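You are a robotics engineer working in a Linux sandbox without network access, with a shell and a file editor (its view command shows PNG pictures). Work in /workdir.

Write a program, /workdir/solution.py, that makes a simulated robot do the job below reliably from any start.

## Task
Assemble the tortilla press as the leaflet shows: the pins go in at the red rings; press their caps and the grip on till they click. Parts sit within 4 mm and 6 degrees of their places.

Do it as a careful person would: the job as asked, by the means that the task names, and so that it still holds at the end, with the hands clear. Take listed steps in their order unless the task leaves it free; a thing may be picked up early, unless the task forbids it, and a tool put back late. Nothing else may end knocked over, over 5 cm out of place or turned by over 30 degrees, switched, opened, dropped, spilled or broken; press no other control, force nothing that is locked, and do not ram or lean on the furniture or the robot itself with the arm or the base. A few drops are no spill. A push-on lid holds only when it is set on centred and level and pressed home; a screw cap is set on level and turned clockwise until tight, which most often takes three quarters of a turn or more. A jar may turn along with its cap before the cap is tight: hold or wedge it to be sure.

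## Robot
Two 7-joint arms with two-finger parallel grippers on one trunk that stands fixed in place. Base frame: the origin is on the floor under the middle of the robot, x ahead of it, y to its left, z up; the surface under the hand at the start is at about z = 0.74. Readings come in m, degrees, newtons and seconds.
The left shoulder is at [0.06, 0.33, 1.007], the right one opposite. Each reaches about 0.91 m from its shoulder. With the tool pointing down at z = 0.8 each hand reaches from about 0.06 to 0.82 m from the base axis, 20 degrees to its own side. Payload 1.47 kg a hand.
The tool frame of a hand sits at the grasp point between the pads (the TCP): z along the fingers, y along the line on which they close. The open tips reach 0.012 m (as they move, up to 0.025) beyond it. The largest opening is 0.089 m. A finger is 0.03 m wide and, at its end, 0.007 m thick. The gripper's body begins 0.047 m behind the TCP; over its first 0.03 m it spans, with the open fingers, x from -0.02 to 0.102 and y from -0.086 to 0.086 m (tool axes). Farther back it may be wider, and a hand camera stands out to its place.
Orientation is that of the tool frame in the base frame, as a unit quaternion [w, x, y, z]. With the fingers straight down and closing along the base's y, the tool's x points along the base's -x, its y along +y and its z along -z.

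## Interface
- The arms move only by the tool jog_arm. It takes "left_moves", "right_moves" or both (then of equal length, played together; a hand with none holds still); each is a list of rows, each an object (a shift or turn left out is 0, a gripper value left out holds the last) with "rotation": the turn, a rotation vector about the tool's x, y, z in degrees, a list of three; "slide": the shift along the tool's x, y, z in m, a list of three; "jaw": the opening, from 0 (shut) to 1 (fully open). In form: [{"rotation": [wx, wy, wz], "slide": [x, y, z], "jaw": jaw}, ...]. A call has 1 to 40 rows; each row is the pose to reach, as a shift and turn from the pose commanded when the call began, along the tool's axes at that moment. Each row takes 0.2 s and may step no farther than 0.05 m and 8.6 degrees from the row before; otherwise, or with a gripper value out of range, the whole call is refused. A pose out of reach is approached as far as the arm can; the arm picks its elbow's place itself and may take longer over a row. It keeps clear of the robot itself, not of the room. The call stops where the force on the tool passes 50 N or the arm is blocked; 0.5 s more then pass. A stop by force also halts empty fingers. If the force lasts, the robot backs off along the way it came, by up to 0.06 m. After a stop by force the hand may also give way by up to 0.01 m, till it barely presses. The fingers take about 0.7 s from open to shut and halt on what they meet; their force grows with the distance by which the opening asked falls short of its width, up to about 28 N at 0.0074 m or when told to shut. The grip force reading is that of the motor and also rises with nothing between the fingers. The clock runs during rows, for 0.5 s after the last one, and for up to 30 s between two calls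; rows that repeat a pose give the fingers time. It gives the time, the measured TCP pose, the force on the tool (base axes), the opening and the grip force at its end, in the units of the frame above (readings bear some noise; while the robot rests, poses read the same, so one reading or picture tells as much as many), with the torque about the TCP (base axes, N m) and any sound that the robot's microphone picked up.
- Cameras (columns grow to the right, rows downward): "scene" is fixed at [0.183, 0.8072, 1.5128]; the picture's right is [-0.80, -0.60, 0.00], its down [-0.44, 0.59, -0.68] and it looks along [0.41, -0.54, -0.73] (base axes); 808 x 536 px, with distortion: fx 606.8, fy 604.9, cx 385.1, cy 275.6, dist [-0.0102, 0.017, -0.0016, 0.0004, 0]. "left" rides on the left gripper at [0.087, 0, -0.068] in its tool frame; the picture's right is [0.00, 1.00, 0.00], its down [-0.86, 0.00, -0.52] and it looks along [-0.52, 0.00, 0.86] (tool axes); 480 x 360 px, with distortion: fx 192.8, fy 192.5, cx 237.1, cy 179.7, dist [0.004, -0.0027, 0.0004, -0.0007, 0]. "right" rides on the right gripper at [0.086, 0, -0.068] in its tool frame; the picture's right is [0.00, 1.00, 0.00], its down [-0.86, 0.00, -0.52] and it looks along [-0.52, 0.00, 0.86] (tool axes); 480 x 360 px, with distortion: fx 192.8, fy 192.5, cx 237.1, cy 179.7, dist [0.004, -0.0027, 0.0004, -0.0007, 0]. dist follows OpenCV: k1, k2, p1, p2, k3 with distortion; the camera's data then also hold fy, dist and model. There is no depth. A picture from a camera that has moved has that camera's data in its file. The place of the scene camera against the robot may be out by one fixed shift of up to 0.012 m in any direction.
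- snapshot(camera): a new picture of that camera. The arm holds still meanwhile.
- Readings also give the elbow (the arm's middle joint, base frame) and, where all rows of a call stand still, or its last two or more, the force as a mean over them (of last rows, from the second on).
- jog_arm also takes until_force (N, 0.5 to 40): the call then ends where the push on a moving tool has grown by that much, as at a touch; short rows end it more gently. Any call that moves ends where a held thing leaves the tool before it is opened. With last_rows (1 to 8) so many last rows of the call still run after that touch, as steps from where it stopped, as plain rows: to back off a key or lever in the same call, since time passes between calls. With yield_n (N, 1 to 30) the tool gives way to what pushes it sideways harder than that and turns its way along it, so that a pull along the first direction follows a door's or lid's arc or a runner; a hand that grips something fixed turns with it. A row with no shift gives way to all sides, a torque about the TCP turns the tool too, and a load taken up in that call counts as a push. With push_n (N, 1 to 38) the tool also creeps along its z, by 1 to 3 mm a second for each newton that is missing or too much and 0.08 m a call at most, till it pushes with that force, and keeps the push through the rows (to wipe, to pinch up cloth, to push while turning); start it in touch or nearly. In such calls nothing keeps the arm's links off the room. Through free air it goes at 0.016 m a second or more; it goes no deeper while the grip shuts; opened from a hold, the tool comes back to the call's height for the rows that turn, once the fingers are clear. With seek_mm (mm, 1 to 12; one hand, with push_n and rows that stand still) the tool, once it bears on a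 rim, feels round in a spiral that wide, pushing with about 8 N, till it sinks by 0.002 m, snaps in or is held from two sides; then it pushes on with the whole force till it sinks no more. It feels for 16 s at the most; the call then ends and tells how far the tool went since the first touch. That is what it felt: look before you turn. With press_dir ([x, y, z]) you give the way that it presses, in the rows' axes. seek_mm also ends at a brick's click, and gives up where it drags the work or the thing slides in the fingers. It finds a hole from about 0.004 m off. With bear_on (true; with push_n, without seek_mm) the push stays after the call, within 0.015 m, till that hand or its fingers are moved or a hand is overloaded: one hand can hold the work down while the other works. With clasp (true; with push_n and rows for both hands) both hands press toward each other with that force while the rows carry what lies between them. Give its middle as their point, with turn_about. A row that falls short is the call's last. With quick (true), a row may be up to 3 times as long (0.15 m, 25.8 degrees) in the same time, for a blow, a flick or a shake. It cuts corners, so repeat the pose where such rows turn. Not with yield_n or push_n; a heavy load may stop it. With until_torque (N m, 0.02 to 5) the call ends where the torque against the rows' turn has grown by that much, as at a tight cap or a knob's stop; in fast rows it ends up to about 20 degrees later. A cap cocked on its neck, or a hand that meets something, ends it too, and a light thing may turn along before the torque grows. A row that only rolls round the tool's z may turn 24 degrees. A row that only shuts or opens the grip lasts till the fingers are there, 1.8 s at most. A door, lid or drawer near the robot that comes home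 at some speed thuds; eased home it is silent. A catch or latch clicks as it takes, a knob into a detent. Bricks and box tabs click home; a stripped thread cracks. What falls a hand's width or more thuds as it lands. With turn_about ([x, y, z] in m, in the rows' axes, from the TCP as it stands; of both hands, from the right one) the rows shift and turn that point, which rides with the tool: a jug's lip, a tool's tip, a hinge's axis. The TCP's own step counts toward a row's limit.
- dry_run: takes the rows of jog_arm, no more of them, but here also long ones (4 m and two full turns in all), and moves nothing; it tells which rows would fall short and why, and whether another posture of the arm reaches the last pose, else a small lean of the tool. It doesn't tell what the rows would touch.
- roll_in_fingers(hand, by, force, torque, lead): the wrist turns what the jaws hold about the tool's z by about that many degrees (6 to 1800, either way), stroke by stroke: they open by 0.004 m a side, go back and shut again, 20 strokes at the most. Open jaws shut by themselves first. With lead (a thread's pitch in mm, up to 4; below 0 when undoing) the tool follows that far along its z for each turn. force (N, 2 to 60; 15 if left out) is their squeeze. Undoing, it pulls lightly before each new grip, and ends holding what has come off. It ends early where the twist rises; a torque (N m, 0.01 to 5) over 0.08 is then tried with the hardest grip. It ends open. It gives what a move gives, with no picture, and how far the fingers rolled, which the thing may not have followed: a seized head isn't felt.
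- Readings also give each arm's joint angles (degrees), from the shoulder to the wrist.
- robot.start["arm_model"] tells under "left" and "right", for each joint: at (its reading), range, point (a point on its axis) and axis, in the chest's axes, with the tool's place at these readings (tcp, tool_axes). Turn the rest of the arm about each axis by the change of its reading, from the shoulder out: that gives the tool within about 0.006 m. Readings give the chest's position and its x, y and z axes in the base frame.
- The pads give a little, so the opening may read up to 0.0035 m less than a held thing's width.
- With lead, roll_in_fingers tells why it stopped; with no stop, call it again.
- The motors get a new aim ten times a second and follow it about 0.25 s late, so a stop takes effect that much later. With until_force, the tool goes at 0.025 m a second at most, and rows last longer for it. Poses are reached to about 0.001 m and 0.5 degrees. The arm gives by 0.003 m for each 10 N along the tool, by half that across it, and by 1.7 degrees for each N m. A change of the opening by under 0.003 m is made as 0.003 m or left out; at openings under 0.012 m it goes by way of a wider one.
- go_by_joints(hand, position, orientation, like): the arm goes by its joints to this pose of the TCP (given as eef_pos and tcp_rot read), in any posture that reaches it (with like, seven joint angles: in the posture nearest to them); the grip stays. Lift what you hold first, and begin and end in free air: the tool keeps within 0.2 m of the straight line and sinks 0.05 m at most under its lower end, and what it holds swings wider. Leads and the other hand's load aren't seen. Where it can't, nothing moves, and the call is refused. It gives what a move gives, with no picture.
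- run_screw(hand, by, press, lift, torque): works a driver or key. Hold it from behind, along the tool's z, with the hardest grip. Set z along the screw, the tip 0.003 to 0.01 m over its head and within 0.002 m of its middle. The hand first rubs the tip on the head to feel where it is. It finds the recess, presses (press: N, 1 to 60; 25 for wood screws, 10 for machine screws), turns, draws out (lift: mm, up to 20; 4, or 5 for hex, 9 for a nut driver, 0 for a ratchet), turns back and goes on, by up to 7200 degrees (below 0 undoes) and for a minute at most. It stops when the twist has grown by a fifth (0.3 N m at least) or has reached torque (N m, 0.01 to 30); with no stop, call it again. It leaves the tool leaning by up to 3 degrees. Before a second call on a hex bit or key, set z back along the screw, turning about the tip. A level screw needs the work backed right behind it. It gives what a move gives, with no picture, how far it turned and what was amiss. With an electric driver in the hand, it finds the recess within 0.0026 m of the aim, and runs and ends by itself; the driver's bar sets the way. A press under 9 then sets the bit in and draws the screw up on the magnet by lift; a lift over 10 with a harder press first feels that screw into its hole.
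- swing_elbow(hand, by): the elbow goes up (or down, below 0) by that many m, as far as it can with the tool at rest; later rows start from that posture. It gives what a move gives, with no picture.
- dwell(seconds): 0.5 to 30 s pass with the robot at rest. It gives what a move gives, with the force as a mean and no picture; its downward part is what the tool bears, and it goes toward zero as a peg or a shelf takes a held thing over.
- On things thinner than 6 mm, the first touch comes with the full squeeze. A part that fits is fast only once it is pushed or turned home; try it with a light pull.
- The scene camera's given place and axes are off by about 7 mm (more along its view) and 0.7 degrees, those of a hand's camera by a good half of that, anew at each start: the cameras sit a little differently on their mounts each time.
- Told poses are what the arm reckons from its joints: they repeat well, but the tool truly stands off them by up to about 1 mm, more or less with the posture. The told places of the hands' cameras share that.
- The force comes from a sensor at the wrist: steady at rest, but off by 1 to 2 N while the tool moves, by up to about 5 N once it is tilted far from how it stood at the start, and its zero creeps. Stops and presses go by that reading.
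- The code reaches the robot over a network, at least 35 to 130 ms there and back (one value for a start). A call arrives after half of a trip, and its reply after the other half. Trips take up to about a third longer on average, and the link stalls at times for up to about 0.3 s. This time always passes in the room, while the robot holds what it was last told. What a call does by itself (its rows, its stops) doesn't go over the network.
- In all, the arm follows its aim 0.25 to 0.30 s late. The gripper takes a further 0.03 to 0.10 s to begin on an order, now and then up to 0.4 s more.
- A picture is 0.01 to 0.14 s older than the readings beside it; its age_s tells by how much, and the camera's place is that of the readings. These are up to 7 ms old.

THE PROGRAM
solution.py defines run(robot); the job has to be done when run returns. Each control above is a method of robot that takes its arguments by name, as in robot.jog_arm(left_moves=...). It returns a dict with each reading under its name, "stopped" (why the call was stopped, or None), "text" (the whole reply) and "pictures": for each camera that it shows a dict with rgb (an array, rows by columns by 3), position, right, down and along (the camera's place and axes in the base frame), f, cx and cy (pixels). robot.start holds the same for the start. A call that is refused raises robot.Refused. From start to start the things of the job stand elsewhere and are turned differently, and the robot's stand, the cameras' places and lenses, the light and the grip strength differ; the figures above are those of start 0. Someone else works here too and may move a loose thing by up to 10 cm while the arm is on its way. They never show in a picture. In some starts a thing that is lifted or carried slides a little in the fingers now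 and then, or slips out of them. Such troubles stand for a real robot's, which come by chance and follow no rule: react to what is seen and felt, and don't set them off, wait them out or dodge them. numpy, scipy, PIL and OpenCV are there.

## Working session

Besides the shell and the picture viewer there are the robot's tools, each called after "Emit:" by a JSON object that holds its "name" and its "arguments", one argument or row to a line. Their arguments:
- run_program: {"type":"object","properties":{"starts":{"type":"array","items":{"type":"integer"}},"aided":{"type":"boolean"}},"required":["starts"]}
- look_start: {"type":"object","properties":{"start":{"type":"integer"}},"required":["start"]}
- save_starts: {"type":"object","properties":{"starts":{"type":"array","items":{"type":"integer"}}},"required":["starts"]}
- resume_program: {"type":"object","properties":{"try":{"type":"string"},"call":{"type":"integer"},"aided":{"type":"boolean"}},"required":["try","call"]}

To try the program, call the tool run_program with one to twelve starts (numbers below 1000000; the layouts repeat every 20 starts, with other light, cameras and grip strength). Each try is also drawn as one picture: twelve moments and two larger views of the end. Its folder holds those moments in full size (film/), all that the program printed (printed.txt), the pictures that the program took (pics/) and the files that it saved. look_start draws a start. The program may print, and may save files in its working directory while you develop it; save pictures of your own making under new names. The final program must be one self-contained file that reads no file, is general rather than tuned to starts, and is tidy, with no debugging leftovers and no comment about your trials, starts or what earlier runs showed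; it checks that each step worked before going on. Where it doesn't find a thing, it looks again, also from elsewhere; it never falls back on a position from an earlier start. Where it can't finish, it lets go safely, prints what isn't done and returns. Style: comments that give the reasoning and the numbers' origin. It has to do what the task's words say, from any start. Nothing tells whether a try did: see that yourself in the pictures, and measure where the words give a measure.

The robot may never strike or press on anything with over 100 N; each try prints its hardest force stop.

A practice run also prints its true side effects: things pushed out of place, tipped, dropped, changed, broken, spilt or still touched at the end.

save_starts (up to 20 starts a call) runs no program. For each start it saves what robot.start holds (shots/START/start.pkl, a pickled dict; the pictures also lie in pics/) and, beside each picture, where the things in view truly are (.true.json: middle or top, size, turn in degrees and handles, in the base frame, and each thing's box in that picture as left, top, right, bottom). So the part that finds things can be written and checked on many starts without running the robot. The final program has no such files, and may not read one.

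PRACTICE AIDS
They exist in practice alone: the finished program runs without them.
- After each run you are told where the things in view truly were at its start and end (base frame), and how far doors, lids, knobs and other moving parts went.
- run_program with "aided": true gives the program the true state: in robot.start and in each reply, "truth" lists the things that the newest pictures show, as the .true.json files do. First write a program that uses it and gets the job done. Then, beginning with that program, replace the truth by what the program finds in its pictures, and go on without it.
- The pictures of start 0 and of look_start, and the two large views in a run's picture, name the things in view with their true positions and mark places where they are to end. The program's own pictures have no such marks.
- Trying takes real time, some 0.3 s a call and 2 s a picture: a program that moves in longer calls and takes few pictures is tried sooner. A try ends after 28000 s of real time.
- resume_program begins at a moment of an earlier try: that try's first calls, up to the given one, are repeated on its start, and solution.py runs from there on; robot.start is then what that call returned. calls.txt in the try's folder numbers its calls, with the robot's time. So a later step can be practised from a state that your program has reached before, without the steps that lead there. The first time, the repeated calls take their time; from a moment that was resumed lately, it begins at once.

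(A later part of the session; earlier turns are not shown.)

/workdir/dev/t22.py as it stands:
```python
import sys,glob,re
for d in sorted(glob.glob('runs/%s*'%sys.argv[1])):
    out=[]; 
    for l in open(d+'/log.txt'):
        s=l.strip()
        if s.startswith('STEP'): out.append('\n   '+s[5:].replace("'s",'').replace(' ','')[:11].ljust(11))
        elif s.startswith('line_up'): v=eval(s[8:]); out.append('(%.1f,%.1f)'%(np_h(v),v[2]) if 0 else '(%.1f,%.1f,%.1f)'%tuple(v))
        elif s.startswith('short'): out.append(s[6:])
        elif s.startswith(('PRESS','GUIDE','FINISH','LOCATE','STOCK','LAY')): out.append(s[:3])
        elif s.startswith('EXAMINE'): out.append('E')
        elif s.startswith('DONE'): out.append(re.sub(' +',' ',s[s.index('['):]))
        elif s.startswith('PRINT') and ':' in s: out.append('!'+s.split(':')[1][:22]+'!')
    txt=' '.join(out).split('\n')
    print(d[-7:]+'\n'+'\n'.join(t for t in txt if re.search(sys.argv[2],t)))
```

Emit:
{"name": "run_program", "arguments": {
  "starts": [68,69,70,71,72,73,74,75,76,77,78,79]
}}

```text
start 68: the program ran to its end; ended at 798 s after 346 calls; force stops 0; side effects: none; picture: runs/015_start68/film.png
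truly, at the start (base frame, m): press base middle [0.519, 0.132, 0.796], turned -178.0 degrees; press lid middle [0.538, 0.407, 0.763], turned -179.0 degrees; press lever middle [0.612, -0.051, 0.754], turned -94.0 degrees; hinge pin middle [0.422, -0.184, 0.76], turned -104.0 degrees; hinge pin middle [0.474, -0.197, 0.76], turned -104.0 degrees; lever grip middle [0.682, -0.136, 0.752], turned -107.0 degrees; end cap middle [0.596, -0.159, 0.751], turned 34.0 degrees; end cap middle [0.544, -0.206, 0.751], turned -21.0 degrees; pin rest middle [0.449, -0.185, 0.75], turned -104.0 degrees
truly, at the end (base frame, m): press base middle [0.52, 0.131, 0.796], turned -179.0 degrees; press lid middle [0.521, 0.111, 0.793], turned -179.0 degrees; press lever middle [0.52, 0.153, 0.831], turned -179.0 degrees; hinge pin middle [0.514, 0.248, 0.83], turned -89.0 degrees; hinge pin middle [0.52, 0.016, 0.794], turned -180.0 degrees; lever grip middle [0.522, 0.035, 0.831], turned -179.0 degrees; end cap middle [0.568, 0.249, 0.83], turned 91.0 degrees; end cap middle [0.574, 0.018, 0.794], turned -88.0 degrees; brass wing nut middle [0.435, 0.685, 0.75], turned -90.0 degrees; pressure knob middle [0.56, 0.695, 0.779], turned -90.0 degrees; brass wing nut middle [0.495, 0.685, 0.75], turned -90.0 degrees; drip pan middle [0.575, 0.605, 0.752], turned 0.0 degrees; parts board middle [0.56, 0.755, 0.758], turned -90.0 degrees; upper bearing middle [0.497, 0.76, 0.775], turned -90.0 degrees; coil spring middle [0.56, 0.765, 0.761], turned -90.0 degrees; crank handle middle [0.675, 0.701, 0.752], turned 148.0 degrees
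#346 The press is assembled.
#346 calls 346 real 1691 cpu 31

start 69: the program ran to its end; ended at 796 s after 437 calls; force stops 0; side effects: none; picture: runs/015_start69/film.png
truly, at the start (base frame, m): press base middle [0.599, 0.154, 0.796], turned -87.0 degrees; press lid middle [0.548, 0.435, 0.763], turned 154.0 degrees; press lever middle [0.528, 0.001, 0.754], turned -92.0 degrees; hinge pin middle [0.459, -0.168, 0.76], turned -80.0 degrees; hinge pin middle [0.512, -0.159, 0.76], turned -80.0 degrees; lever grip middle [0.642, -0.111, 0.752], turned -99.0 degrees; end cap middle [0.548, -0.054, 0.751], turned 33.0 degrees; end cap middle [0.657, -0.18, 0.751], turned 40.0 degrees; pin rest middle [0.485, -0.159, 0.75], turned -80.0 degrees
truly, at the end (base frame, m): press base middle [0.6, 0.155, 0.796], turned -86.0 degrees; press lid middle [0.62, 0.157, 0.793], turned -87.0 degrees; press lever middle [0.575, 0.155, 0.831], turned -86.0 degrees; hinge pin middle [0.715, 0.161, 0.794], turned -177.0 degrees; hinge pin middle [0.482, 0.146, 0.83], turned -87.0 degrees; lever grip middle [0.693, 0.163, 0.831], turned -86.0 degrees; end cap middle [0.479, 0.2, 0.83], turned -177.0 degrees; end cap middle [0.712, 0.215, 0.794], turned -177.0 degrees; brass wing nut middle [0.435, 0.735, 0.75], turned -90.0 degrees; drip pan middle [0.575, 0.655, 0.752], turned 0.0 degrees; pressure knob middle [0.56, 0.745, 0.779], turned -90.0 degrees; pin rest middle [0.485, -0.159, 0.75], turned -80.0 degrees; brass wing nut middle [0.495, 0.735, 0.75], turned -90.0 degrees; lower bearing middle [0.435, 0.81, 0.753], turned -90.0 degrees; parts board middle [0.56, 0.805, 0.758], turned -90.0 degrees; upper bearing middle [0.497, 0.81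, 0.775], turned -90.0 degrees
#349 grip: the right arm finds no way to where it is needed
#356 grip: the right arm finds no way to where it is needed
#437 Traceback (most recent call last):
  File "solution.py", line 2354, in run
    try: (_experiment if '_experiment' in globals() else _run)(_R)
         ~~~~~~~~~~~~~~~~~~~~~~~~~~~~~~~~~~~~~~~~~~~~~~~~~~~~~^^^^
  File "solution.py", line 2284, in run
    straight = job.assemble() and job.straighten()
               ~~~~~~~~~~~~^^
  File "solution.py", line 2214, in assemble
    self.attempt(seat)
    ~~~~~~~~~~~~^^^^^^
  File "solution.py", line 2321, in g
    r=f(self,*a,**k)
  File "solution.py", line 2187, in attempt
    self.start_afresh(seat)
    ~~~~~~~~~~~~~~~~~^^^^^^
  File "solution.py", line 2168, in start_afresh
    self.world.take_stock(self.sweep())
    ~~~~~~~~~~~~~~~~~~~~~^^^^^^^^^^^^^^
  File "solution.py", line 2321, in g
    r=f(self,*a,**k)
  File "solution.py", line 1028, in take_stock
    self.recognise(part, views)
    ~~~~~~~~~~~~~~^^^^^^^^^^^^^
  File "solution.py", line 974, in recognise
    if fit < SURE and self.search(part, views, least=max(CONVINCING, fit + 0.1)):
                      ~~~~~~~~~~~^^^^^^^^^^^^^^^^^^^^^^^^^^^^^^^^^^^^^^^^^^^^^^^
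  File "solution.py", line 949, in search
    for score, cell, yaw in outline_matches(layer, rectangles, self.inland > 0.005, 8):
                            ~~~~~~~~~~~~~~~^^^^^^^^^^^^^^^^^^^^^^^^^^^^^^^^^^^^^^^^^^^
  File "solution.py", line 803, in outline_matches
    best_yaw[score > best] = yaw
    ~~~~~~~~^^^^^^^^^^^^^^
IndexError: too many indices for array: array is 0-dimensional, but 2 were indexed

#437 calls 437 real 2026 cpu 31

start 70: the program ran to its end; ended at 381 s after 162 calls; force stops 0; side effects: none; picture: runs/015_start70/film.png
truly, at the start (base frame, m): press base middle [0.611, 0.138, 0.796], turned -91.0 degrees; press lid middle [0.616, 0.41, 0.763], turned 130.0 degrees; press lever middle [0.636, -0.062, 0.754], turned -87.0 degrees; hinge pin middle [0.47, -0.19, 0.76], turned -103.0 degrees; hinge pin middle [0.522, -0.202, 0.76], turned -103.0 degrees; lever grip middle [0.597, -0.128, 0.752], turned -95.0 degrees; end cap middle [0.68, -0.166, 0.751], turned -3.0 degrees; end cap middle [0.781, -0.158, 0.751], turned 4.0 degrees; pin rest middle [0.497, -0.191, 0.75], turned -103.0 degrees
truly, at the end (base frame, m): press base middle [0.611, 0.139, 0.796], turned -91.0 degrees; press lid middle [0.631, 0.139, 0.793], turned -90.0 degrees; press lever middle [0.636, -0.062, 0.754], turned -87.0 degrees; hinge pin middle [0.727, 0.099, 0.794], turned -177.0 degrees; hinge pin middle [0.522, -0.202, 0.76], turned -83.0 degrees; lever grip middle [0.597, -0.128, 0.752], turned -95.0 degrees; end cap middle [0.68, -0.166, 0.751], turned -3.0 degrees; end cap middle [0.781, -0.158, 0.751], turned 4.0 degrees; pressure knob middle [0.56, 0.695, 0.779], turned -90.0 degrees; drip pan middle [0.575, 0.605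, 0.752], turned 0.0 degrees; parts board middle [0.56, 0.755, 0.758], turned -90.0 degrees; crank handle middle [0.675, 0.701, 0.752], turned 148.0 degrees; pin rest middle [0.497, -0.191, 0.75], turned -103.0 degrees
#105 lid's pin: it is not in its place
#105 lid's pin: there is no way to take the pin
#130 lid's pin: there is no way to take the pin
#130 lid's pin: there is no way to take the pin
#130 lid's pin: there is no way to take the pin
#158 lid's pin: there is no way to take the pin
#158 lid's pin: there is no way to take the pin
#158 lid's pin: there is no way to take the pin
#162 Not done: lid's pin, lid's pin's cap, lever, lever's pin, lever's pin's cap, grip
#162 calls 162 real 823 cpu 59

start 71: the program ran to its end; ended at 893 s after 386 calls; force stops 0; side effects: none; picture: runs/015_start71/film.png
truly, at the start (base frame, m): press base middle [0.604, 0.168, 0.796], turned -83.0 degrees; press lid middle [0.581, 0.457, 0.763], turned 83.0 degrees; press lever middle [0.548, 0.002, 0.754], turned -98.0 degrees; hinge pin middle [0.468, -0.185, 0.76], turned -57.0 degrees; hinge pin middle [0.514, -0.156, 0.76], turned -57.0 degrees; lever grip middle [0.743, -0.078, 0.752], turned -56.0 degrees; end cap middle [0.642, -0.074, 0.751], turned 49.0 degrees; end cap middle [0.597, -0.178, 0.751], turned 9.0 degrees; pin rest middle [0.488, -0.166, 0.75], turned -57.0 degrees
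truly, at the end (base frame, m): press base middle [0.608, 0.168, 0.796], turned -81.0 degrees; press lid middle [0.628, 0.173, 0.793], turned -81.0 degrees; press lever middle [0.586, 0.166, 0.831], turned -81.0 degrees; hinge pin middle [0.493, 0.149, 0.83], turned 6.0 degrees; hinge pin middle [0.723, 0.185, 0.794], turned -171.0 degrees; lever grip middle [0.703, 0.185, 0.831], turned -81.0 degrees; end cap middle [0.484, 0.203, 0.83], turned 9.0 degrees; end cap middle [0.715, 0.238, 0.794], turned -171.0 degrees; brass wing nut middle [0.435, 0.735, 0.75], turned -90.0 degrees; drip pan middle [0.575, 0.655, 0.752], turned 0.0 degrees; pressure knob middle [0.56, 0.745, 0.779], turned -90.0 degrees; brass wing nut middle [0.495, 0.735, 0.75], turned -90.0 degrees; lower bearing middle [0.435, 0.81, 0.753], turned -90.0 degrees; parts board middle [0.56, 0.805, 0.758], turned -90.0 degrees; upper bearing middle [0.497, 0.81, 0.775], turned -90.0 degrees; coil spring middle [0.56, 0.815, 0.761], turned -90.0 degrees
#386 The press is assembled.
#386 calls 386 real 1884 cpu 34

start 72: the program ran to its end; ended at 908 s after 392 calls; force stops 0; side effects: none; picture: runs/015_start72/film.png
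truly, at the start (base frame, m): press base middle [0.594, 0.098, 0.796], turned -91.0 degrees; press lid middle [0.618, 0.39, 0.763], turned 133.0 degrees; press lever middle [0.674, -0.066, 0.754], turned -90.0 degrees; hinge pin middle [0.531, -0.214, 0.76], turned -95.0 degrees; hinge pin middle [0.584, -0.218, 0.76], turned -95.0 degrees; lever grip middle [0.844, -0.078, 0.752], turned -80.0 degrees; end cap middle [0.697, -0.245, 0.751], turned -16.0 degrees; end cap middle [0.699, -0.116, 0.751], turned -19.0 degrees; pin rest middle [0.558, -0.211, 0.75], turned -95.0 degrees
truly, at the end (base frame, m): press base middle [0.595, 0.098, 0.796], turned -90.0 degrees; press lid middle [0.615, 0.1, 0.793], turned -91.0 degrees; press lever middle [0.573, 0.1, 0.831], turned -90.0 degrees; hinge pin middle [0.479, 0.098, 0.83], turned -179.0 degrees; lever grip middle [0.692, 0.099, 0.831], turned -90.0 degrees; end cap middle [0.711, 0.151, 0.794], turned 179.0 degrees; end cap middle [0.479, 0.152, 0.83], turned 179.0 degrees; brass wing nut middle [0.485, 0.685, 0.75], turned -90.0 degrees; brass wing nut middle [0.545, 0.685, 0.75], turned -90.0 degrees; pressure knob middle [0.61, 0.695, 0.779], turned -90.0 degrees; drip pan middle [0.625, 0.605, 0.752], turned 0.0 degrees; lower bearing middle [0.485, 0.76, 0.753], turned -90.0 degrees; upper bearing middle [0.547, 0.76, 0.775], turned -90.0 degrees; parts board middle [0.61, 0.755, 0.758], turned -90.0 degrees; lower bearing middle [0.485, 0.83, 0.753], turned -90.0 degrees; upper bearing middle [0.547, 0.83, 0.775], turned -90.0 degrees
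#392 The press is assembled.
#392 calls 392 real 1917 cpu 35

start 73: the program ran to its end; ended at 887 s after 380 calls; force stops 0; side effects: none; picture: runs/015_start73/film.png
truly, at the start (base frame, m): press base middle [0.63, 0.173, 0.796], turned -105.0 degrees; press lid middle [0.559, 0.465, 0.763], turned 38.0 degrees; press lever middle [0.675, -0.009, 0.754], turned -85.0 degrees; hinge pin middle [0.475, -0.101, 0.76], turned -103.0 degrees; hinge pin middle [0.528, -0.113, 0.76], turned -103.0 degrees; lever grip middle [0.694, -0.083, 0.752], turned -118.0 degrees; end cap middle [0.634, -0.14, 0.751], turned -18.0 degrees; end cap middle [0.597, -0.074, 0.751], turned 14.0 degrees; pin rest middle [0.503, -0.102, 0.75], turned -103.0 degrees
truly, at the end (base frame, m): press base middle [0.63, 0.178, 0.796], turned -105.0 degrees; press lid middle [0.65, 0.173, 0.793], turned -105.0 degrees; press lever middle [0.606, 0.185, 0.831], turned -105.0 degrees; hinge pin middle [0.741, 0.146, 0.794], turned -106.0 degrees; hinge pin middle [0.516, 0.207, 0.83], turned -106.0 degrees; lever grip middle [0.721, 0.153, 0.831], turned -105.0 degrees; end cap middle [0.531, 0.26, 0.83], turned 164.0 degrees; end cap middle [0.756, 0.199, 0.794], turned 165.0 degrees; brass wing nut middle [0.485, 0.735, 0.75], turned -90.0 degrees; brass wing nut middle [0.545, 0.735, 0.75], turned -90.0 degrees; drip pan middle [0.625, 0.655, 0.752], turned 0.0 degrees; pressure knob middle [0.61, 0.745, 0.779], turned -90.0 degrees; lower bearing middle [0.485, 0.81, 0.753], turned -90.0 degrees; upper bearing middle [0.547, 0.81, 0.775], turned -90.0 degrees; parts board middle [0.61, 0.805, 0.758], turned -90.0 degrees; coil spring middle [0.61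, 0.815, 0.761], turned -90.0 degrees
#380 The press is assembled.
#380 calls 380 real 1822 cpu 32

start 74: the program ran to its end; ended at 799 s after 341 calls; force stops 0; side effects: none; picture: runs/015_start74/film.png
truly, at the start (base frame, m): press base middle [0.616, 0.18, 0.796], turned 84.0 degrees; press lid middle [0.596, 0.444, 0.763], turned -94.0 degrees; press lever middle [0.727, 0.01, 0.754], turned -86.0 degrees; hinge pin middle [0.494, -0.093, 0.76], turned -95.0 degrees; hinge pin middle [0.548, -0.097, 0.76], turned -95.0 degrees; lever grip middle [0.702, -0.069, 0.752], turned -105.0 degrees; end cap middle [0.624, -0.061, 0.751], turned 19.0 degrees; end cap middle [0.633, -0.2, 0.751], turned 19.0 degrees; pin rest middle [0.521, -0.09, 0.75], turned -95.0 degrees
truly, at the end (base frame, m): press base middle [0.616, 0.179, 0.796], turned 84.0 degrees; press lid middle [0.596, 0.181, 0.793], turned 84.0 degrees; press lever middle [0.622, 0.217, 0.831], turned 72.0 degrees; hinge pin middle [0.5, 0.193, 0.794], turned 30.0 degrees; hinge pin middle [0.548, -0.097, 0.76], turned -78.0 degrees; lever grip middle [0.702, -0.069, 0.752], turned -105.0 degrees; end cap middle [0.624, -0.061, 0.751], turned 19.0 degrees; end cap middle [0.495, 0.137, 0.794], turned -5.0 degrees; brass wing nut middle [0.485, 0.735, 0.75], turned -90.0 degrees; brass wing nut middle [0.545, 0.735, 0.75], turned -90.0 degrees; drip pan middle [0.625, 0.655, 0.752], turned 0.0 degrees; pressure knob middle [0.61, 0.745, 0.779], turned -90.0 degrees; lower bearing middle [0.485, 0.81, 0.753], turned -90.0 degrees; upper bearing middle [0.547, 0.81, 0.775], turned -90.0 degrees; parts board middle [0.61, 0.805, 0.758], turned -90.0 degrees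; coil spring middle [0.61, 0.815, 0.761], turned -90.0 degrees
#201 lever: the lever slipped out of the fingers
#219 lever: the lever is not to be found
#266 lever: the lever is not to be found
#315 lever: there is no way to take the lever
#315 lever: there is no way to take the lever
#338 lever: there is no way to take the lever
#338 lever: there is no way to take the lever
#338 lever: there is no way to take the lever
#341 Not done: lever, lever's pin, lever's pin's cap, grip
#341 calls 341 real 1576 cpu 86

start 75: the program ran to its end; ended at 851 s after 373 calls; force stops 0; side effects: none; picture: runs/015_start75/film.png
truly, at the start (base frame, m): press base middle [0.612, 0.175, 0.796], turned -77.0 degrees; press lid middle [0.595, 0.473, 0.763], turned 99.0 degrees; press lever middle [0.719, 0.009, 0.754], turned -93.0 degrees; hinge pin middle [0.462, -0.098, 0.76], turned -126.0 degrees; hinge pin middle [0.506, -0.13, 0.76], turned -126.0 degrees; lever grip middle [0.625, -0.093, 0.752], turned -65.0 degrees; end cap middle [0.602, -0.156, 0.751], turned 10.0 degrees; end cap middle [0.775, -0.142, 0.751], turned -19.0 degrees; pin rest middle [0.487, -0.11, 0.75], turned -126.0 degrees
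truly, at the end (base frame, m): press base middle [0.613, 0.178, 0.796], turned -76.0 degrees; press lid middle [0.632, 0.182, 0.793], turned -77.0 degrees; press lever middle [0.591, 0.173, 0.831], turned -76.0 degrees; hinge pin middle [0.5, 0.148, 0.83], turned -77.0 degrees; lever grip middle [0.706, 0.202, 0.831], turned -76.0 degrees; end cap middle [0.713, 0.256, 0.794], turned -166.0 degrees; end cap middle [0.487, 0.201, 0.83], turned 15.0 degrees; brass wing nut middle [0.435, 0.735, 0.75], turned -90.0 degrees; drip pan middle [0.575, 0.655, 0.752], turned 0.0 degrees; pressure knob middle [0.56, 0.745, 0.779], turned -90.0 degrees; brass wing nut middle [0.495, 0.735, 0.75], turned -90.0 degrees; lower bearing middle [0.435, 0.81, 0.753], turned -90.0 degrees; parts board middle [0.56, 0.805, 0.758], turned -90.0 degrees; upper bearing middle [0.497, 0.81, 0.775], turned -90.0 degrees; coil spring middle [0.56, 0.815, 0.761], turned -90.0 degrees; crank handle middle [0.675, 0.751, 0.752], turned 148.0 degrees
#373 The press is assembled.
#373 calls 373 real 1890 cpu 36

start 76: the program ran to its end; ended at 423 s after 165 calls; force stops 0; side effects: none; picture: runs/015_start76/film.png
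truly, at the start (base frame, m): press base middle [0.601, 0.182, 0.796], turned -93.0 degrees; press lid middle [0.527, 0.45, 0.763], turned -11.0 degrees; press lever middle [0.637, -0.016, 0.754], turned -87.0 degrees; hinge pin middle [0.431, -0.151, 0.76], turned -67.0 degrees; hinge pin middle [0.48, -0.129, 0.76], turned -67.0 degrees; lever grip middle [0.747, -0.085, 0.752], turned -114.0 degrees; end cap middle [0.61, -0.092, 0.751], turned 28.0 degrees; end cap middle [0.549, -0.188, 0.751], turned 3.0 degrees; pin rest middle [0.453, -0.135, 0.75], turned -67.0 degrees
truly, at the end (base frame, m): press base middle [0.601, 0.182, 0.796], turned -93.0 degrees; press lid middle [0.622, 0.182, 0.793], turned -93.0 degrees; press lever middle [0.637, -0.016, 0.754], turned -87.0 degrees; hinge pin middle [0.716, 0.139, 0.794], turned 180.0 degrees; hinge pin middle [0.48, -0.129, 0.76], turned -49.0 degrees; lever grip middle [0.747, -0.085, 0.752], turned -114.0 degrees; end cap middle [0.61, -0.092, 0.751], turned 28.0 degrees; end cap middle [0.549, -0.188, 0.751], turned 3.0 degrees; brass wing nut middle [0.435, 0.735, 0.75], turned -90.0 degrees; drip pan middle [0.575, 0.655, 0.752], turned 0.0 degrees; pressure knob middle [0.56, 0.745, 0.779], turned -90.0 degrees; brass wing nut middle [0.495, 0.735, 0.75], turned -90.0 degrees; lower bearing middle [0.435, 0.81, 0.753], turned -90.0 degrees; parts board middle [0.56, 0.805, 0.758], turned -90.0 degrees; upper bearing middle [0.497, 0.81, 0.775], turned -90.0 degrees; coil spring middle [0.56, 0.815, 0.761], turned -90.0 degrees
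#104 lid's pin: it is not in its place
#104 lid's pin: there is no way to take the pin
#134 lid's pin: there is no way to take the pin
#134 lid's pin: there is no way to take the pin
#134 lid's pin: there is no way to take the pin
#162 lid's pin: there is no way to take the pin
#162 lid's pin: there is no way to take the pin
#162 lid's pin: there is no way to take the pin
#165 Not done: lid's pin, lid's pin's cap, lever, lever's pin, lever's pin's cap, grip
#165 calls 165 real 1949 cpu 1085

start 77: the program ran to its end; ended at 890 s after 390 calls; force stops 0; side effects: none; picture: runs/015_start77/film.png
truly, at the start (base frame, m): press base middle [0.659, 0.172, 0.796], turned -86.0 degrees; press lid middle [0.604, 0.44, 0.763], turned -132.0 degrees; press lever middle [0.635, 0.016, 0.754], turned -87.0 degrees; hinge pin middle [0.527, -0.109, 0.76], turned -112.0 degrees; hinge pin middle [0.577, -0.129, 0.76], turned -112.0 degrees; lever grip middle [0.818, -0.035, 0.752], turned -86.0 degrees; end cap middle [0.662, -0.054, 0.751], turned 10.0 degrees; end cap middle [0.669, -0.166, 0.751], turned 34.0 degrees; pin rest middle [0.553, -0.115, 0.75], turned -112.0 degrees
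truly, at the end (base frame, m): press base middle [0.625, 0.174, 0.796], turned -84.0 degrees; press lid middle [0.645, 0.177, 0.793], turned -84.0 degrees; press lever middle [0.603, 0.172, 0.831], turned -85.0 degrees; hinge pin middle [0.51, 0.161, 0.83], turned -116.0 degrees; hinge pin middle [0.74, 0.184, 0.794], turned -175.0 degrees; lever grip middle [0.721, 0.183, 0.831], turned -85.0 degrees; end cap middle [0.504, 0.215, 0.83], turned -175.0 degrees; end cap middle [0.735, 0.238, 0.794], turned -175.0 degrees; brass wing nut middle [0.485, 0.735, 0.75], turned -90.0 degrees; brass wing nut middle [0.545, 0.735, 0.75], turned -90.0 degrees; drip pan middle [0.625, 0.655, 0.752], turned 0.0 degrees; pressure knob middle [0.61, 0.745, 0.779], turned -90.0 degrees; lower bearing middle [0.485, 0.81, 0.753], turned -90.0 degrees; upper bearing middle [0.547, 0.81, 0.775], turned -90.0 degrees; parts board middle [0.61, 0.805, 0.758], turned -90.0 degrees; coil spring middle [0.61, 0.815, 0.761], turned -90.0 degrees
#390 The press is assembled.
#390 calls 390 real 1904 cpu 42

start 78: the program ran to its end; ended at 900 s after 385 calls; force stops 0; side effects: none; picture: runs/015_start78/film.png
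truly, at the start (base frame, m): press base middle [0.631, 0.155, 0.796], turned -94.0 degrees; press lid middle [0.618, 0.438, 0.763], turned -1.0 degrees; press lever middle [0.634, -0.012, 0.754], turned -97.0 degrees; hinge pin middle [0.519, -0.131, 0.76], turned -115.0 degrees; hinge pin middle [0.568, -0.154, 0.76], turned -115.0 degrees; lever grip middle [0.829, 0.045, 0.752], turned -64.0 degrees; end cap middle [0.639, -0.129, 0.751], turned -25.0 degrees; end cap middle [0.663, -0.182, 0.751], turned 13.0 degrees; pin rest middle [0.546, -0.138, 0.75], turned -115.0 degrees
truly, at the end (base frame, m): press base middle [0.632, 0.155, 0.796], turned -94.0 degrees; press lid middle [0.651, 0.155, 0.793], turned -94.0 degrees; press lever middle [0.61, 0.157, 0.831], turned -94.0 degrees; hinge pin middle [0.516, 0.162, 0.83], turned -162.0 degrees; hinge pin middle [0.747, 0.145, 0.794], turned 176.0 degrees; lever grip middle [0.728, 0.147, 0.831], turned -94.0 degrees; end cap middle [0.52, 0.216, 0.83], turned 175.0 degrees; end cap middle [0.751, 0.2, 0.794], turned 176.0 degrees; drip pan middle [0.625, 0.655, 0.752], turned 0.0 degrees; pressure knob middle [0.61, 0.745, 0.779], turned -90.0 degrees; parts board middle [0.61, 0.805, 0.758], turned -90.0 degrees
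#385 The press is assembled.
#385 calls 385 real 1978 cpu 30

start 79: the program ran to its end; ended at 953 s after 421 calls; force stops 0; side effects: none; picture: runs/015_start79/film.png
truly, at the start (base frame, m): press base middle [0.66, 0.096, 0.796], turned -91.0 degrees; press lid middle [0.606, 0.394, 0.763], turned -59.0 degrees; press lever middle [0.649, -0.045, 0.754], turned -92.0 degrees; hinge pin middle [0.533, -0.151, 0.76], turned -84.0 degrees; hinge pin middle [0.586, -0.145, 0.76], turned -84.0 degrees; lever grip middle [0.673, -0.139, 0.752], turned -77.0 degrees; end cap middle [0.621, -0.251, 0.751], turned 42.0 degrees; end cap middle [0.571, -0.238, 0.751], turned 26.0 degrees; pin rest middle [0.559, -0.143, 0.75], turned -84.0 degrees
truly, at the end (base frame, m): press base middle [0.662, 0.096, 0.796], turned -91.0 degrees; press lid middle [0.681, 0.096, 0.793], turned -91.0 degrees; press lever middle [0.64, 0.097, 0.831], turned -91.0 degrees; hinge pin middle [0.777, 0.093, 0.794], turned 179.0 degrees; hinge pin middle [0.545, 0.096, 0.83], turned -92.0 degrees; lever grip middle [0.758, 0.094, 0.831], turned -91.0 degrees; end cap middle [0.546, 0.15, 0.83], turned 179.0 degrees; end cap middle [0.778, 0.147, 0.794], turned 179.0 degrees; pressure knob middle [0.61, 0.695, 0.779], turned -90.0 degrees; drip pan middle [0.625, 0.605, 0.752], turned 0.0 degrees; crank handle middle [0.725, 0.701, 0.752], turned 148.0 degrees
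#180 lever: the lever slipped out of the fingers
#421 The press is assembled.
#421 calls 421 real 2068 cpu 44
```

```bash
cd /workdir && for r in 70 76; do echo == $r; awk '/STEP lid.s pin/{f=1} f' runs/015_start$r/log.txt | awk '{print} /no way/{exit}' | grep -v -E "w88|go_by" | cut -c1-175 | tail -62; done
```

```text
== 70
 PLAN pin right [456.6, -251.9, 779.9] 77/15 -> [716.8, 71.6, 811.9] 93/33 final
 PICK pin
  # 61 t147 jog   R [454.1, -263.1, 890.4] 77/15 w29.6 F[0.07, 0.18, 0.12] el[0.06, -0.3, 1.3] 
  # 62 t151 jog 10.0  R [453.2, -262.9, 823.5] 77/15 w29.6 F[0.13, 0.19, 0.21] 
  # 63 snap right
      fit pin 0.76 [2.5, 1.0, -0.0] [-0.0, 0.0, -0.2]
  # 64 t154 jog 10.0  R [456.1, -249.3, 779.6] 77/15 w29.6 F[0.19, 0.06, 0.05] 
  # 65 t155 jog   R [456.1, -249.3, 779.6] 77/15 w21.3 F[0.08, 0.04, 0.19] el[0.15, -0.34, 1.29] 
  # 66 t162 jog 10.0  R [456.6, -249.8, 905.6] 77/15 w21.3 F[0.01, 0.28, -0.63] 
  # 68 t165 jog   R [714.8, -49.6, 907.7] 93/33 w21.3 F[0.17, 0.43, -0.29] el[0.26, -0.3, 1.22] 
  # 69 t170 jog 10.0  R [715.6, -50.9, 812.7] 93/33 w21.3 F[-0.28, 0.06, -0.52] 
  # 73 snap left
      fit base 0.67 [0.0, 1.0, -0.6] [-0.0, 0.0, 0.2]
    sight [122.7, 1.7, 0.7]
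 GUIDE [122.7, 1.7, 0.7]
  # 74 snap right
      fit pin 0.86 [0.1, 0.4, -0.7] [0.0, 4.1, 0.0]
    line_up [-1.6, 0.4, 0.8]
  # 75 t184 jog 6.0  R [716.0, -17.3, 811.3] 95/35 w21.3 F[-0.25, 0.07, -0.37] 
    short 87.0
  # 76 snap left
      fit base 0.65 [-0.0, 0.0, -0.8] [-0.0, 0.0, 0.0]
    sight [87.1, 2.0, 0.3]
  # 77 t187 jog 6.0  R [716.3, 5.7, 812.0] 94/35 w21.3 F[-0.8, -0.17, -0.33] 
    short 64.2
  # 78 snap left
      fit base 0.64 [0.0, 0.0, -0.8] [-0.0, 0.0, -0.0]
    sight [64.1, 2.0, 0.1]
  # 79 t191 jog 6.0  R [717.0, 35.8, 813.1] 94/35 w21.3 F[0.3, 0.0, 0.3] stopped in row 14 (right hand): the force on the tool changed by as much as was asked; the commanded p
    short 34.1
  # 80 snap left
      fit base 0.65 [-0.2, -0.1, -0.6] [-0.1, 0.0, 0.0]
    sight [34.4, 2.3, 0.3]
  # 81 t192 jog 20  R [716.4, 30.8, 811.9] 94/35 w21.3 F[-0.39, 0.09, -0.21] 
  # 82 t194 jog 6.0  R [717.3, 36.9, 813.6] 95/34 w21.3 F[-0.3, 0.3, -0.4] stopped in row 6 (right hand): the force on the tool changed by as much as was asked; the commanded 
    short 33.4
  # 83 snap left
      fit base 0.65 [-0.1, 0.1, -0.6] [-0.1, 0.0, 0.1]
    sight [33.6, 2.6, 0.7]
  # 84 t196 jog 6.0  R [717.4, 37.0, 813.6] 95/35 w21.3 F[0.7, 0.8, 0.6] stopped in row 4 (right hand): the force on the tool changed by as much as was asked; the commanded po
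    short 33.3
  # 85 t197 jog   R [717.6, 35.7, 814.3] 94/35 w26.5 F[0.02, -1.26, 1.8] el[0.3, -0.25, 1.16] 
  # 86 t200 jog 10.0  R [695.8, 22.2, 850.2] 94/35 w26.5 F[-0.26, -0.06, 0.38] 
 EXAMINE [33.3, 2.7, 0.2]
  # 87 t204 jog 10.0  R [695.3, 22.7, 909.4] 94/35 w26.5 F[-0.3, -0.02, 0.37] 
  # 89 t210 jog   R [399.6, -519.5, 1002.6] -130/0 w26.5 F[-0.05, -0.17, 0.21] el[0.05, -0.29, 1.3] 
  # 90 t211 jog 10.0  R [399.8, -520.4, 999.3] -130/0 w26.5 F[0.22, 0.02, 0.05] 
  # 95 snap left
      fit base 0.64 [-0.4, -0.7, -0.8] [0.2, 0.1, 0.1]
      fit lid 0.73 [-0.9, -0.5, -0.3] [-0.1, -0.1, 0.2]
      fit pin 0.59 [-3.2, -0.4, 0.6] [22.5, -0.3, 0.4]
  # 100 snap left
      fit base 0.60 [0.9, -0.4, -0.0] [-0.1, 0.2, 0.2]
      fit lid 0.65 [-1.9, -0.1, 0.3] [-0.1, -0.1, -0.2]
      fit pin 0.56 [1.0, -0.5, -0.6] [19.8, -0.1, 0.0]
  # 105 snap left
      fit base 0.62 [-1.0, 0.1, -0.6] [0.1, 0.0, -0.1]
      fit lid 0.56 [-1.5, 0.0, -0.5] [0.2, -0.0, 0.0]
      fit pin 0.63 [-1.8, -0.7, 0.7] [3.8, 0.0, 0.3]
PRINT lid's pin: it is not in its place
 DRAG_CLEAR pin
PRINT lid's pin: there is no way to take the pin
== 76
 PICK pin
  # 62 t142 jog   R [458.6, -219.0, 890.6] 113/15 w29.6 F[-0.23, 0.24, -0.2] el[0.1, -0.32, 1.3] 
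  # 63 t145 jog 10.0  R [459.2, -219.5, 823.8] 112/15 w29.6 F[-0.49, 0.41, -0.29] 
  # 64 snap right
      fit pin 0.64 [0.7, -0.2, -0.1] [0.0, 0.0, 0.7]
  # 65 t148 jog 10.0  R [455.1, -207.8, 780.3] 113/15 w29.6 F[-0.44, 0.17, -0.19] 
  # 66 t149 jog   R [455.2, -207.8, 780.4] 114/15 w21.2 F[-0.46, -0.01, -0.07] el[0.18, -0.34, 1.28] 
  # 67 t156 jog 10.0  R [454.7, -207.8, 906.2] 114/15 w21.2 F[-0.38, 0.32, -0.87] 
  # 69 t159 jog   R [697.7, -10.7, 908.6] 91/33 w21.2 F[0.08, -0.24, -0.84] el[0.25, -0.27, 1.23] 
  # 70 t164 jog 10.0  R [697.3, -11.0, 812.9] 91/33 w21.2 F[-0.28, -0.28, -0.58] 
  # 73 snap left
      fit base 0.60 [-0.1, 0.2, -0.6] [-0.2, 0.0, 0.1]
    sight [122.6, 1.4, 0.2]
 GUIDE [122.6, 1.4, 0.2]
  # 74 snap right
      fit pin 0.68 [0.4, 0.3, -0.0] [0.0, -0.3, 0.0]
    line_up [-0.9, 0.0, 1.0]
  # 75 t174 jog 6.0  R [699.0, 22.8, 812.4] 91/33 w21.2 F[-0.21, -0.03, -0.86] 
    short 88.7
  # 76 snap left
      fit base 0.57 [0.2, -0.1, -0.7] [-0.2, 0.0, -0.0]
    sight [88.5, 1.1, 0.3]
  # 77 t178 jog 6.0  R [700.3, 47.6, 812.5] 91/33 w21.2 F[-0.24, -0.07, -1.07] 
    short 63.4
  # 78 snap left
      fit base 0.57 [-0.0, 0.1, -0.7] [-0.2, 0.0, 0.0]
    sight [63.5, 1.3, 0.4]
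  # 79 t181 jog 6.0  R [702.5, 76.5, 813.9] 91/33 w21.2 F[0.3, -0.1, 0.0] stopped in row 13 (right hand): the force on the tool changed by as much as was asked; the commanded 
    short 34.7
  # 80 snap left
      fit base 0.59 [0.0, -0.1, -0.6] [-0.2, 0.0, -0.0]
    sight [34.7, 2.0, 0.4]
  # 81 t182 jog 20  R [701.3, 70.6, 813.3] 91/33 w21.2 F[0.24, -0.23, -0.77] 
  # 82 t184 jog 6.0  R [702.9, 77.5, 814.2] 92/32 w21.2 F[0.3, 0.3, -0.6] stopped in row 7 (right hand): the force on the tool changed by as much as was asked; the commanded p
    short 33.6
  # 83 snap left
      fit base 0.61 [-0.0, 0.1, -0.6] [-0.1, 0.1, 0.0]
    sight [33.7, 2.3, 0.7]
  # 84 t186 jog 6.0  R [702.7, 77.6, 814.2] 91/33 w21.2 F[0.7, 0.7, 0.5] stopped in row 4 (right hand): the force on the tool changed by as much as was asked; the commanded po
    short 33.6
  # 85 t187 jog   R [702.7, 76.8, 815.2] 91/33 w26.0 F[0.38, -1.08, 1.94] el[0.29, -0.2, 1.15] 
  # 86 t190 jog 10.0  R [679.6, 66.8, 851.7] 91/33 w26.4 F[-0.37, -0.11, -0.13] 
 EXAMINE [33.6, 2.4, 0.2]
  # 87 t193 jog 10.0  R [680.1, 66.7, 909.5] 91/33 w26.4 F[-0.33, -0.15, -0.03] 
  # 89 t199 jog   R [399.3, -519.1, 1001.4] -130/0 w26.4 F[-0.47, -0.42, -0.27] el[0.03, -0.32, 1.3] 
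  # 94 snap left
      fit base 0.52 [0.1, -0.2, 0.4] [0.1, 0.0, -0.0]
      fit base 0.51 [0.0, -0.4, 0.1] [0.0, 0.0, 0.0]
      fit lid 0.67 [-1.5, 0.1, -0.7] [0.0, -0.1, 0.0]
      fit pin 0.61 [-0.9, -0.1, 0.2] [-8.0, -0.5, 0.3]
  # 99 snap left
      fit base 0.61 [-0.2, 0.2, -0.1] [0.1, 0.3, 0.1]
      fit lid 0.71 [-1.8, -0.0, 0.8] [-0.3, -0.2, -0.2]
      fit pin 0.65 [0.3, 0.6, -0.7] [8.9, -0.3, 0.0]
  # 104 snap left
      fit base 0.76 [-0.2, -0.2, 0.1] [0.0, -0.0, -0.1]
      fit lid 0.53 [-1.7, 0.3, 0.1] [-0.0, 0.0, -0.1]
      fit lid 0.53 [-1.7, 0.3, 0.1] [-0.0, 0.0, -0.1]
      fit pin 0.64 [-1.1, -0.2, -1.1] [-0.6, -0.5, -0.1]
PRINT lid's pin: it is not in its place
 DRAG_CLEAR pin
PRINT lid's pin: there is no way to take the pin
```

```bash
cd /workdir && for r in 011_start50 012_start56; do echo == $r; awk '/STEP lid.s pin$/{f=1} /EXAMINE/&&f{exit} f' runs/$r/log.txt | grep -E "PLAN|line_up|jog 6|fit pin" | cut -c1-120; done; python dev/t22.py 015 "pin " | cut -c1-170; echo; python dev/t22.py 012 "^ *lidpin " | cut -c1-170
```

```text
== 011_start50
 PLAN pin right [508.7, -265.6, 775.8] 77/15 -> [722.4, 70.0, 809.5] 91/21 final
      fit pin 0.42 [2.0, 0.5, -0.0] [0.0, -0.0, 0.2]
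      fit pin 0.22 [9.4, 3.4, 0.6] [0.0, -0.0, -0.7]
      fit pin 0.40 [-5.9, -1.1, -0.1] [0.0, 0.0, 1.6]
      fit pin 0.14 [-9.9, 2.4, -0.6] [0.1, 0.0, -2.4]
      fit pin 0.31 [-6.5, 0.3, 0.1] [-0.0, 0.0, 1.5]
      fit pin 0.33 [-11.7, 5.1, -0.7] [0.2, -0.0, -3.1]
      fit pin 0.25 [8.7, -4.0, 0.5] [-0.3, 0.0, 4.5]
      fit pin 0.08 [4.9, -3.5, 0.3] [-0.3, -0.0, 5.8]
      fit pin 0.22 [10.3, -1.7, 0.6] [-0.1, 0.0, 1.3]
      fit pin 0.22 [-2.0, -1.9, 0.0] [0.0, 0.0, 3.6]
      fit pin 0.10 [4.7, 5.2, 0.0] [-0.0, -0.0, 4.3]
      fit pin 0.23 [9.5, -2.8, 0.0] [-0.0, -0.0, 2.5]
      fit pin 0.14 [11.3, 0.9, 0.7] [-0.5, -0.0, 7.6]
      fit pin 0.19 [-12.2, 4.1, -0.0] [-0.0, -0.0, -6.1]
      fit pin 0.23 [-8.2, 4.3, 0.0] [-0.0, -0.0, -2.5]
      fit pin 0.12 [2.5, 6.9, 0.2] [0.5, 0.0, -7.7]
      fit pin 0.45 [0.8, 0.3, -0.3] [-0.0, -1.1, -0.0]
      fit pin 0.44 [-11.1, 0.3, 4.0] [-0.0, -0.3, 0.0]
    line_up [-0.2, 0.0, 1.3]
  # 78 t192 jog 6.0  R [721.6, -25.7, 811.0] 91/20 w21.3 F[-0.5, -0.3, -1.4] stopped in row 14 (right hand): the force o
      fit pin 0.46 [-0.2, 0.3, 0.1] [-0.0, 0.2, 0.0]
      fit pin 0.46 [-0.3, 0.3, 0.2] [-0.0, 0.2, 0.0]
    line_up [-0.1, 0.2, 1.6]
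  # 82 t197 jog 6.0  R [721.8, -25.5, 811.1] 91/20 w21.3 F[-0.3, -0.4, -1.2] stopped in row 14 (right hand): the force o
      fit pin 0.45 [-0.1, 0.1, 0.1] [-0.0, -0.1, 0.0]
      fit pin 0.46 [-0.2, 0.1, 0.1] [-0.0, -0.1, 0.0]
    line_up [-0.1, 0.1, 1.5]
  # 86 t203 jog 6.0  R [724.1, -23.5, 810.7] 92/20 w21.3 F[-2.37, -4.73, -0.12] 
  # 89 t208 jog 6.0  R [722.7, 5.0, 812.4] 91/20 w21.3 F[0.53, -0.11, -1.03] 
  # 91 t212 jog 6.0  R [722.1, 41.5, 812.7] 91/20 w21.3 F[1.02, 0.4, -3.07] 
  # 93 t215 jog 6.0  R [722.9, 69.4, 812.1] 91/20 w21.3 F[0.19, -0.61, -3.47] 
== 012_start56
 PLAN pin right [505.3, -190.0, 776.4] 113/15 -> [708.8, 108.3, 810.1] 89/21 final
      fit pin 0.59 [1.6, 0.0, -0.1] [-0.0, 0.0, -0.5]
      fit pin 0.69 [0.7, 0.2, -0.1] [-0.0, -0.9, 0.0]
    line_up [-0.2, 0.1, 0.5]
  # 71 t176 jog 6.0  R [704.9, 20.0, 810.5] 89/21 w21.1 F[-0.45, -0.23, -0.86] 
  # 73 t179 jog 6.0  R [705.2, 43.7, 811.0] 89/21 w21.1 F[0.07, -0.22, -0.85] 
  # 75 t183 jog 6.0  R [707.1, 79.9, 810.5] 89/21 w21.1 F[0.44, -0.36, -0.94] 
  # 77 t186 jog 6.0  R [709.3, 107.9, 810.9] 89/21 w21.1 F[-0.27, -0.18, -0.99] 
start68
   lidpin      GUI (0.0,1.7,0.1) 87.9 63.7 28.2 -0.4 E [0.4 0.7 0.3] 
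   leverpin    LAY GUI (-0.2,1.2,-0.7) 88.0 64.5 27.6 0.4 E [0.8 0.5 0.3] 
start69
   lidpin      GUI (-0.7,-0.1,0.5) 96.7 (-0.8,0.0,0.6) 88.1 64.0 27.4 0.3 E [1.6 1.1 0.4] 
   leverpin    GUI (-0.2,0.0,0.9) 97.3 (-0.2,-0.0,0.8) 87.6 64.2 27.8 0.8 E [1.9 1.1 0.4] 
start70
   lidpin      GUI (-1.6,0.4,0.8) 87.0 64.2 34.1 33.4 33.3 E ! it is not in its plac! ! there is no way to ta! STO E ! there is no way to ta! ! there is no way to ta! ! t
start71
   lidpin      GUI (-0.8,-0.1,0.3) 87.6 64.4 33.3 32.4 E FIN E [0.2 0.5 0. ] 
   leverpin    GUI (0.4,0.0,-0.4) 88.6 63.7 28.4 -0.9 E [2.4 0.9 0.3] 
start72
   lidpin      GUI (-0.5,0.1,0.6) 88.5 64.1 27.5 23.9 E FIN E [0.7 0.7 0.4] 
   leverpin    GUI (0.1,-0.2,-0.2) 88.4 63.9 28.3 0.4 E FIN E [0.9 1.1 0.7] 
start73
   lidpin      GUI (0.4,-0.1,0.6) 93.2 (0.0,0.1,0.6) 87.7 63.6 28.6 1.9 E FIN E [0.9 0.5 0.2] 
   leverpin    GUI (0.0,-0.0,0.5) 96.4 (0.1,-0.1,0.7) 88.3 63.5 28.5 6.4 E FIN E [0.5 1.2 0.3] 
start74
   lidpin      LAY GUI (0.7,-0.1,-0.0) 88.1 64.0 28.2 -0.1 E [1.3 1.2 0.4] 
start75
   lidpin      GUI (-0.8,-0.1,1.2) 95.6 (-0.6,0.1,1.7) 88.1 63.7 27.4 -0.3 E [2.9 0.7 0.1] 
   leverpin    GUI (0.3,-0.1,-0.6) 87.9 64.5 28.2 -0.3 E [0.1 0.3 0.3] 
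start76
   lidpin      GUI (-0.9,0.0,1.0) 88.7 63.4 34.7 33.6 33.6 E ! it is not in its plac! ! there is no way to ta! STO E ! there is no way to ta! ! there is no way to ta! ! t
start77
   lidpin      GUI (0.3,0.2,0.7) 88.0 63.2 35.5 29.6 18.6 E FIN E [0.3 0.5 0.2] 
   leverpin    GUI (-0.1,-0.0,0.5) 88.2 63.9 28.6 -0.4 E [1.7 1.2 0.4] 
start78
   lidpin      GUI (-1.2,0.3,0.4) 87.7 63.5 29.8 27.1 E FIN E [0.6 1.5 0.4] 
   leverpin    GUI (-0.3,0.0,0.7) 88.2 64.2 27.9 0.3 E [0.2 0.9 0.4] 
start79
   lidpin      GUI (-1.8,0.1,0.6) 87.0 64.7 27.6 4.3 E FIN E [0.4 0.5 0.3] 
   leverpin    GUI (-0.3,-0.1,0.1) 87.6 64.2 27.6 0.6 E [1.8 0.7 0.2] 

start52
   lidpin      GUI (-0.6,-0.0,0.7) 88.9 63.8 28.4 9.3 E FIN E [1. 0.3 0.3] 
start53
   lidpin      GUI (-0.5,0.2,0.1) 87.9 64.3 27.6 0.9 E [1. 0.8 0.2] 
start54
   lidpin      LAY GUI (0.5,-0.1,0.3) 88.2 63.9 27.5 0.2 E FIN E [1.7 1.2 0.2] 
start55
   lidpin      GUI (0.2,0.0,-0.0) 88.0 63.8 29.3 14.9 E FIN E [0. 0.6 0.2] 
start56
   lidpin      GUI (-0.2,0.1,0.5) 87.7 64.1 27.9 0.1 E FIN E [0.4 1.7 0.3] 
start57
   lidpin      GUI (-0.0,-0.0,-0.0) 97.8 (0.0,0.0,0.0) 97.4 (0.0,0.0,0.0) 96.8 (-0.0,-0.0,0.0) 96.6 (0.0,0.0,-0.0) 94.1 ! the lid's pin does no! GUI (0.0,0.0,0.0) 96.9 (0
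start58
   lidpin      GUI (-0.7,0.0,0.0) 88.1 64.0 28.5 22.9 E FIN E [0.5 1.1 0.3] 
start59
   lidpin      GUI (0.8,0.0,0.1) 87.7 64.1 30.5 28.3 E FIN E [0.4 0.4 0.3] 
start62
   lidpin      GUI (1.0,-0.2,-0.2) 97.7 (0.9,-0.1,0.7) 94.8 (1.1,-0.2,-0.2) 97.0 (0.8,-0.1,0.4) 87.8 64.0 29.4 0.5 E [1.8 0.5 0.3] 
start64
   lidpin      GUI (-1.6,-0.1,0.3) 87.9 63.2 28.8 26.8 E FIN E [0.7 0.4 0.3] 
start66
   lidpin      GUI (0.2,0.2,2.1) 88.2 63.7 27.2 0.2 E [1.1 0.8 0.1] 
start67
   lidpin      GUI (-1.0,0.3,0.3) 87.8 63.7 28.3 25.1 E FIN E [-0.1 0.8 0.2] 
```

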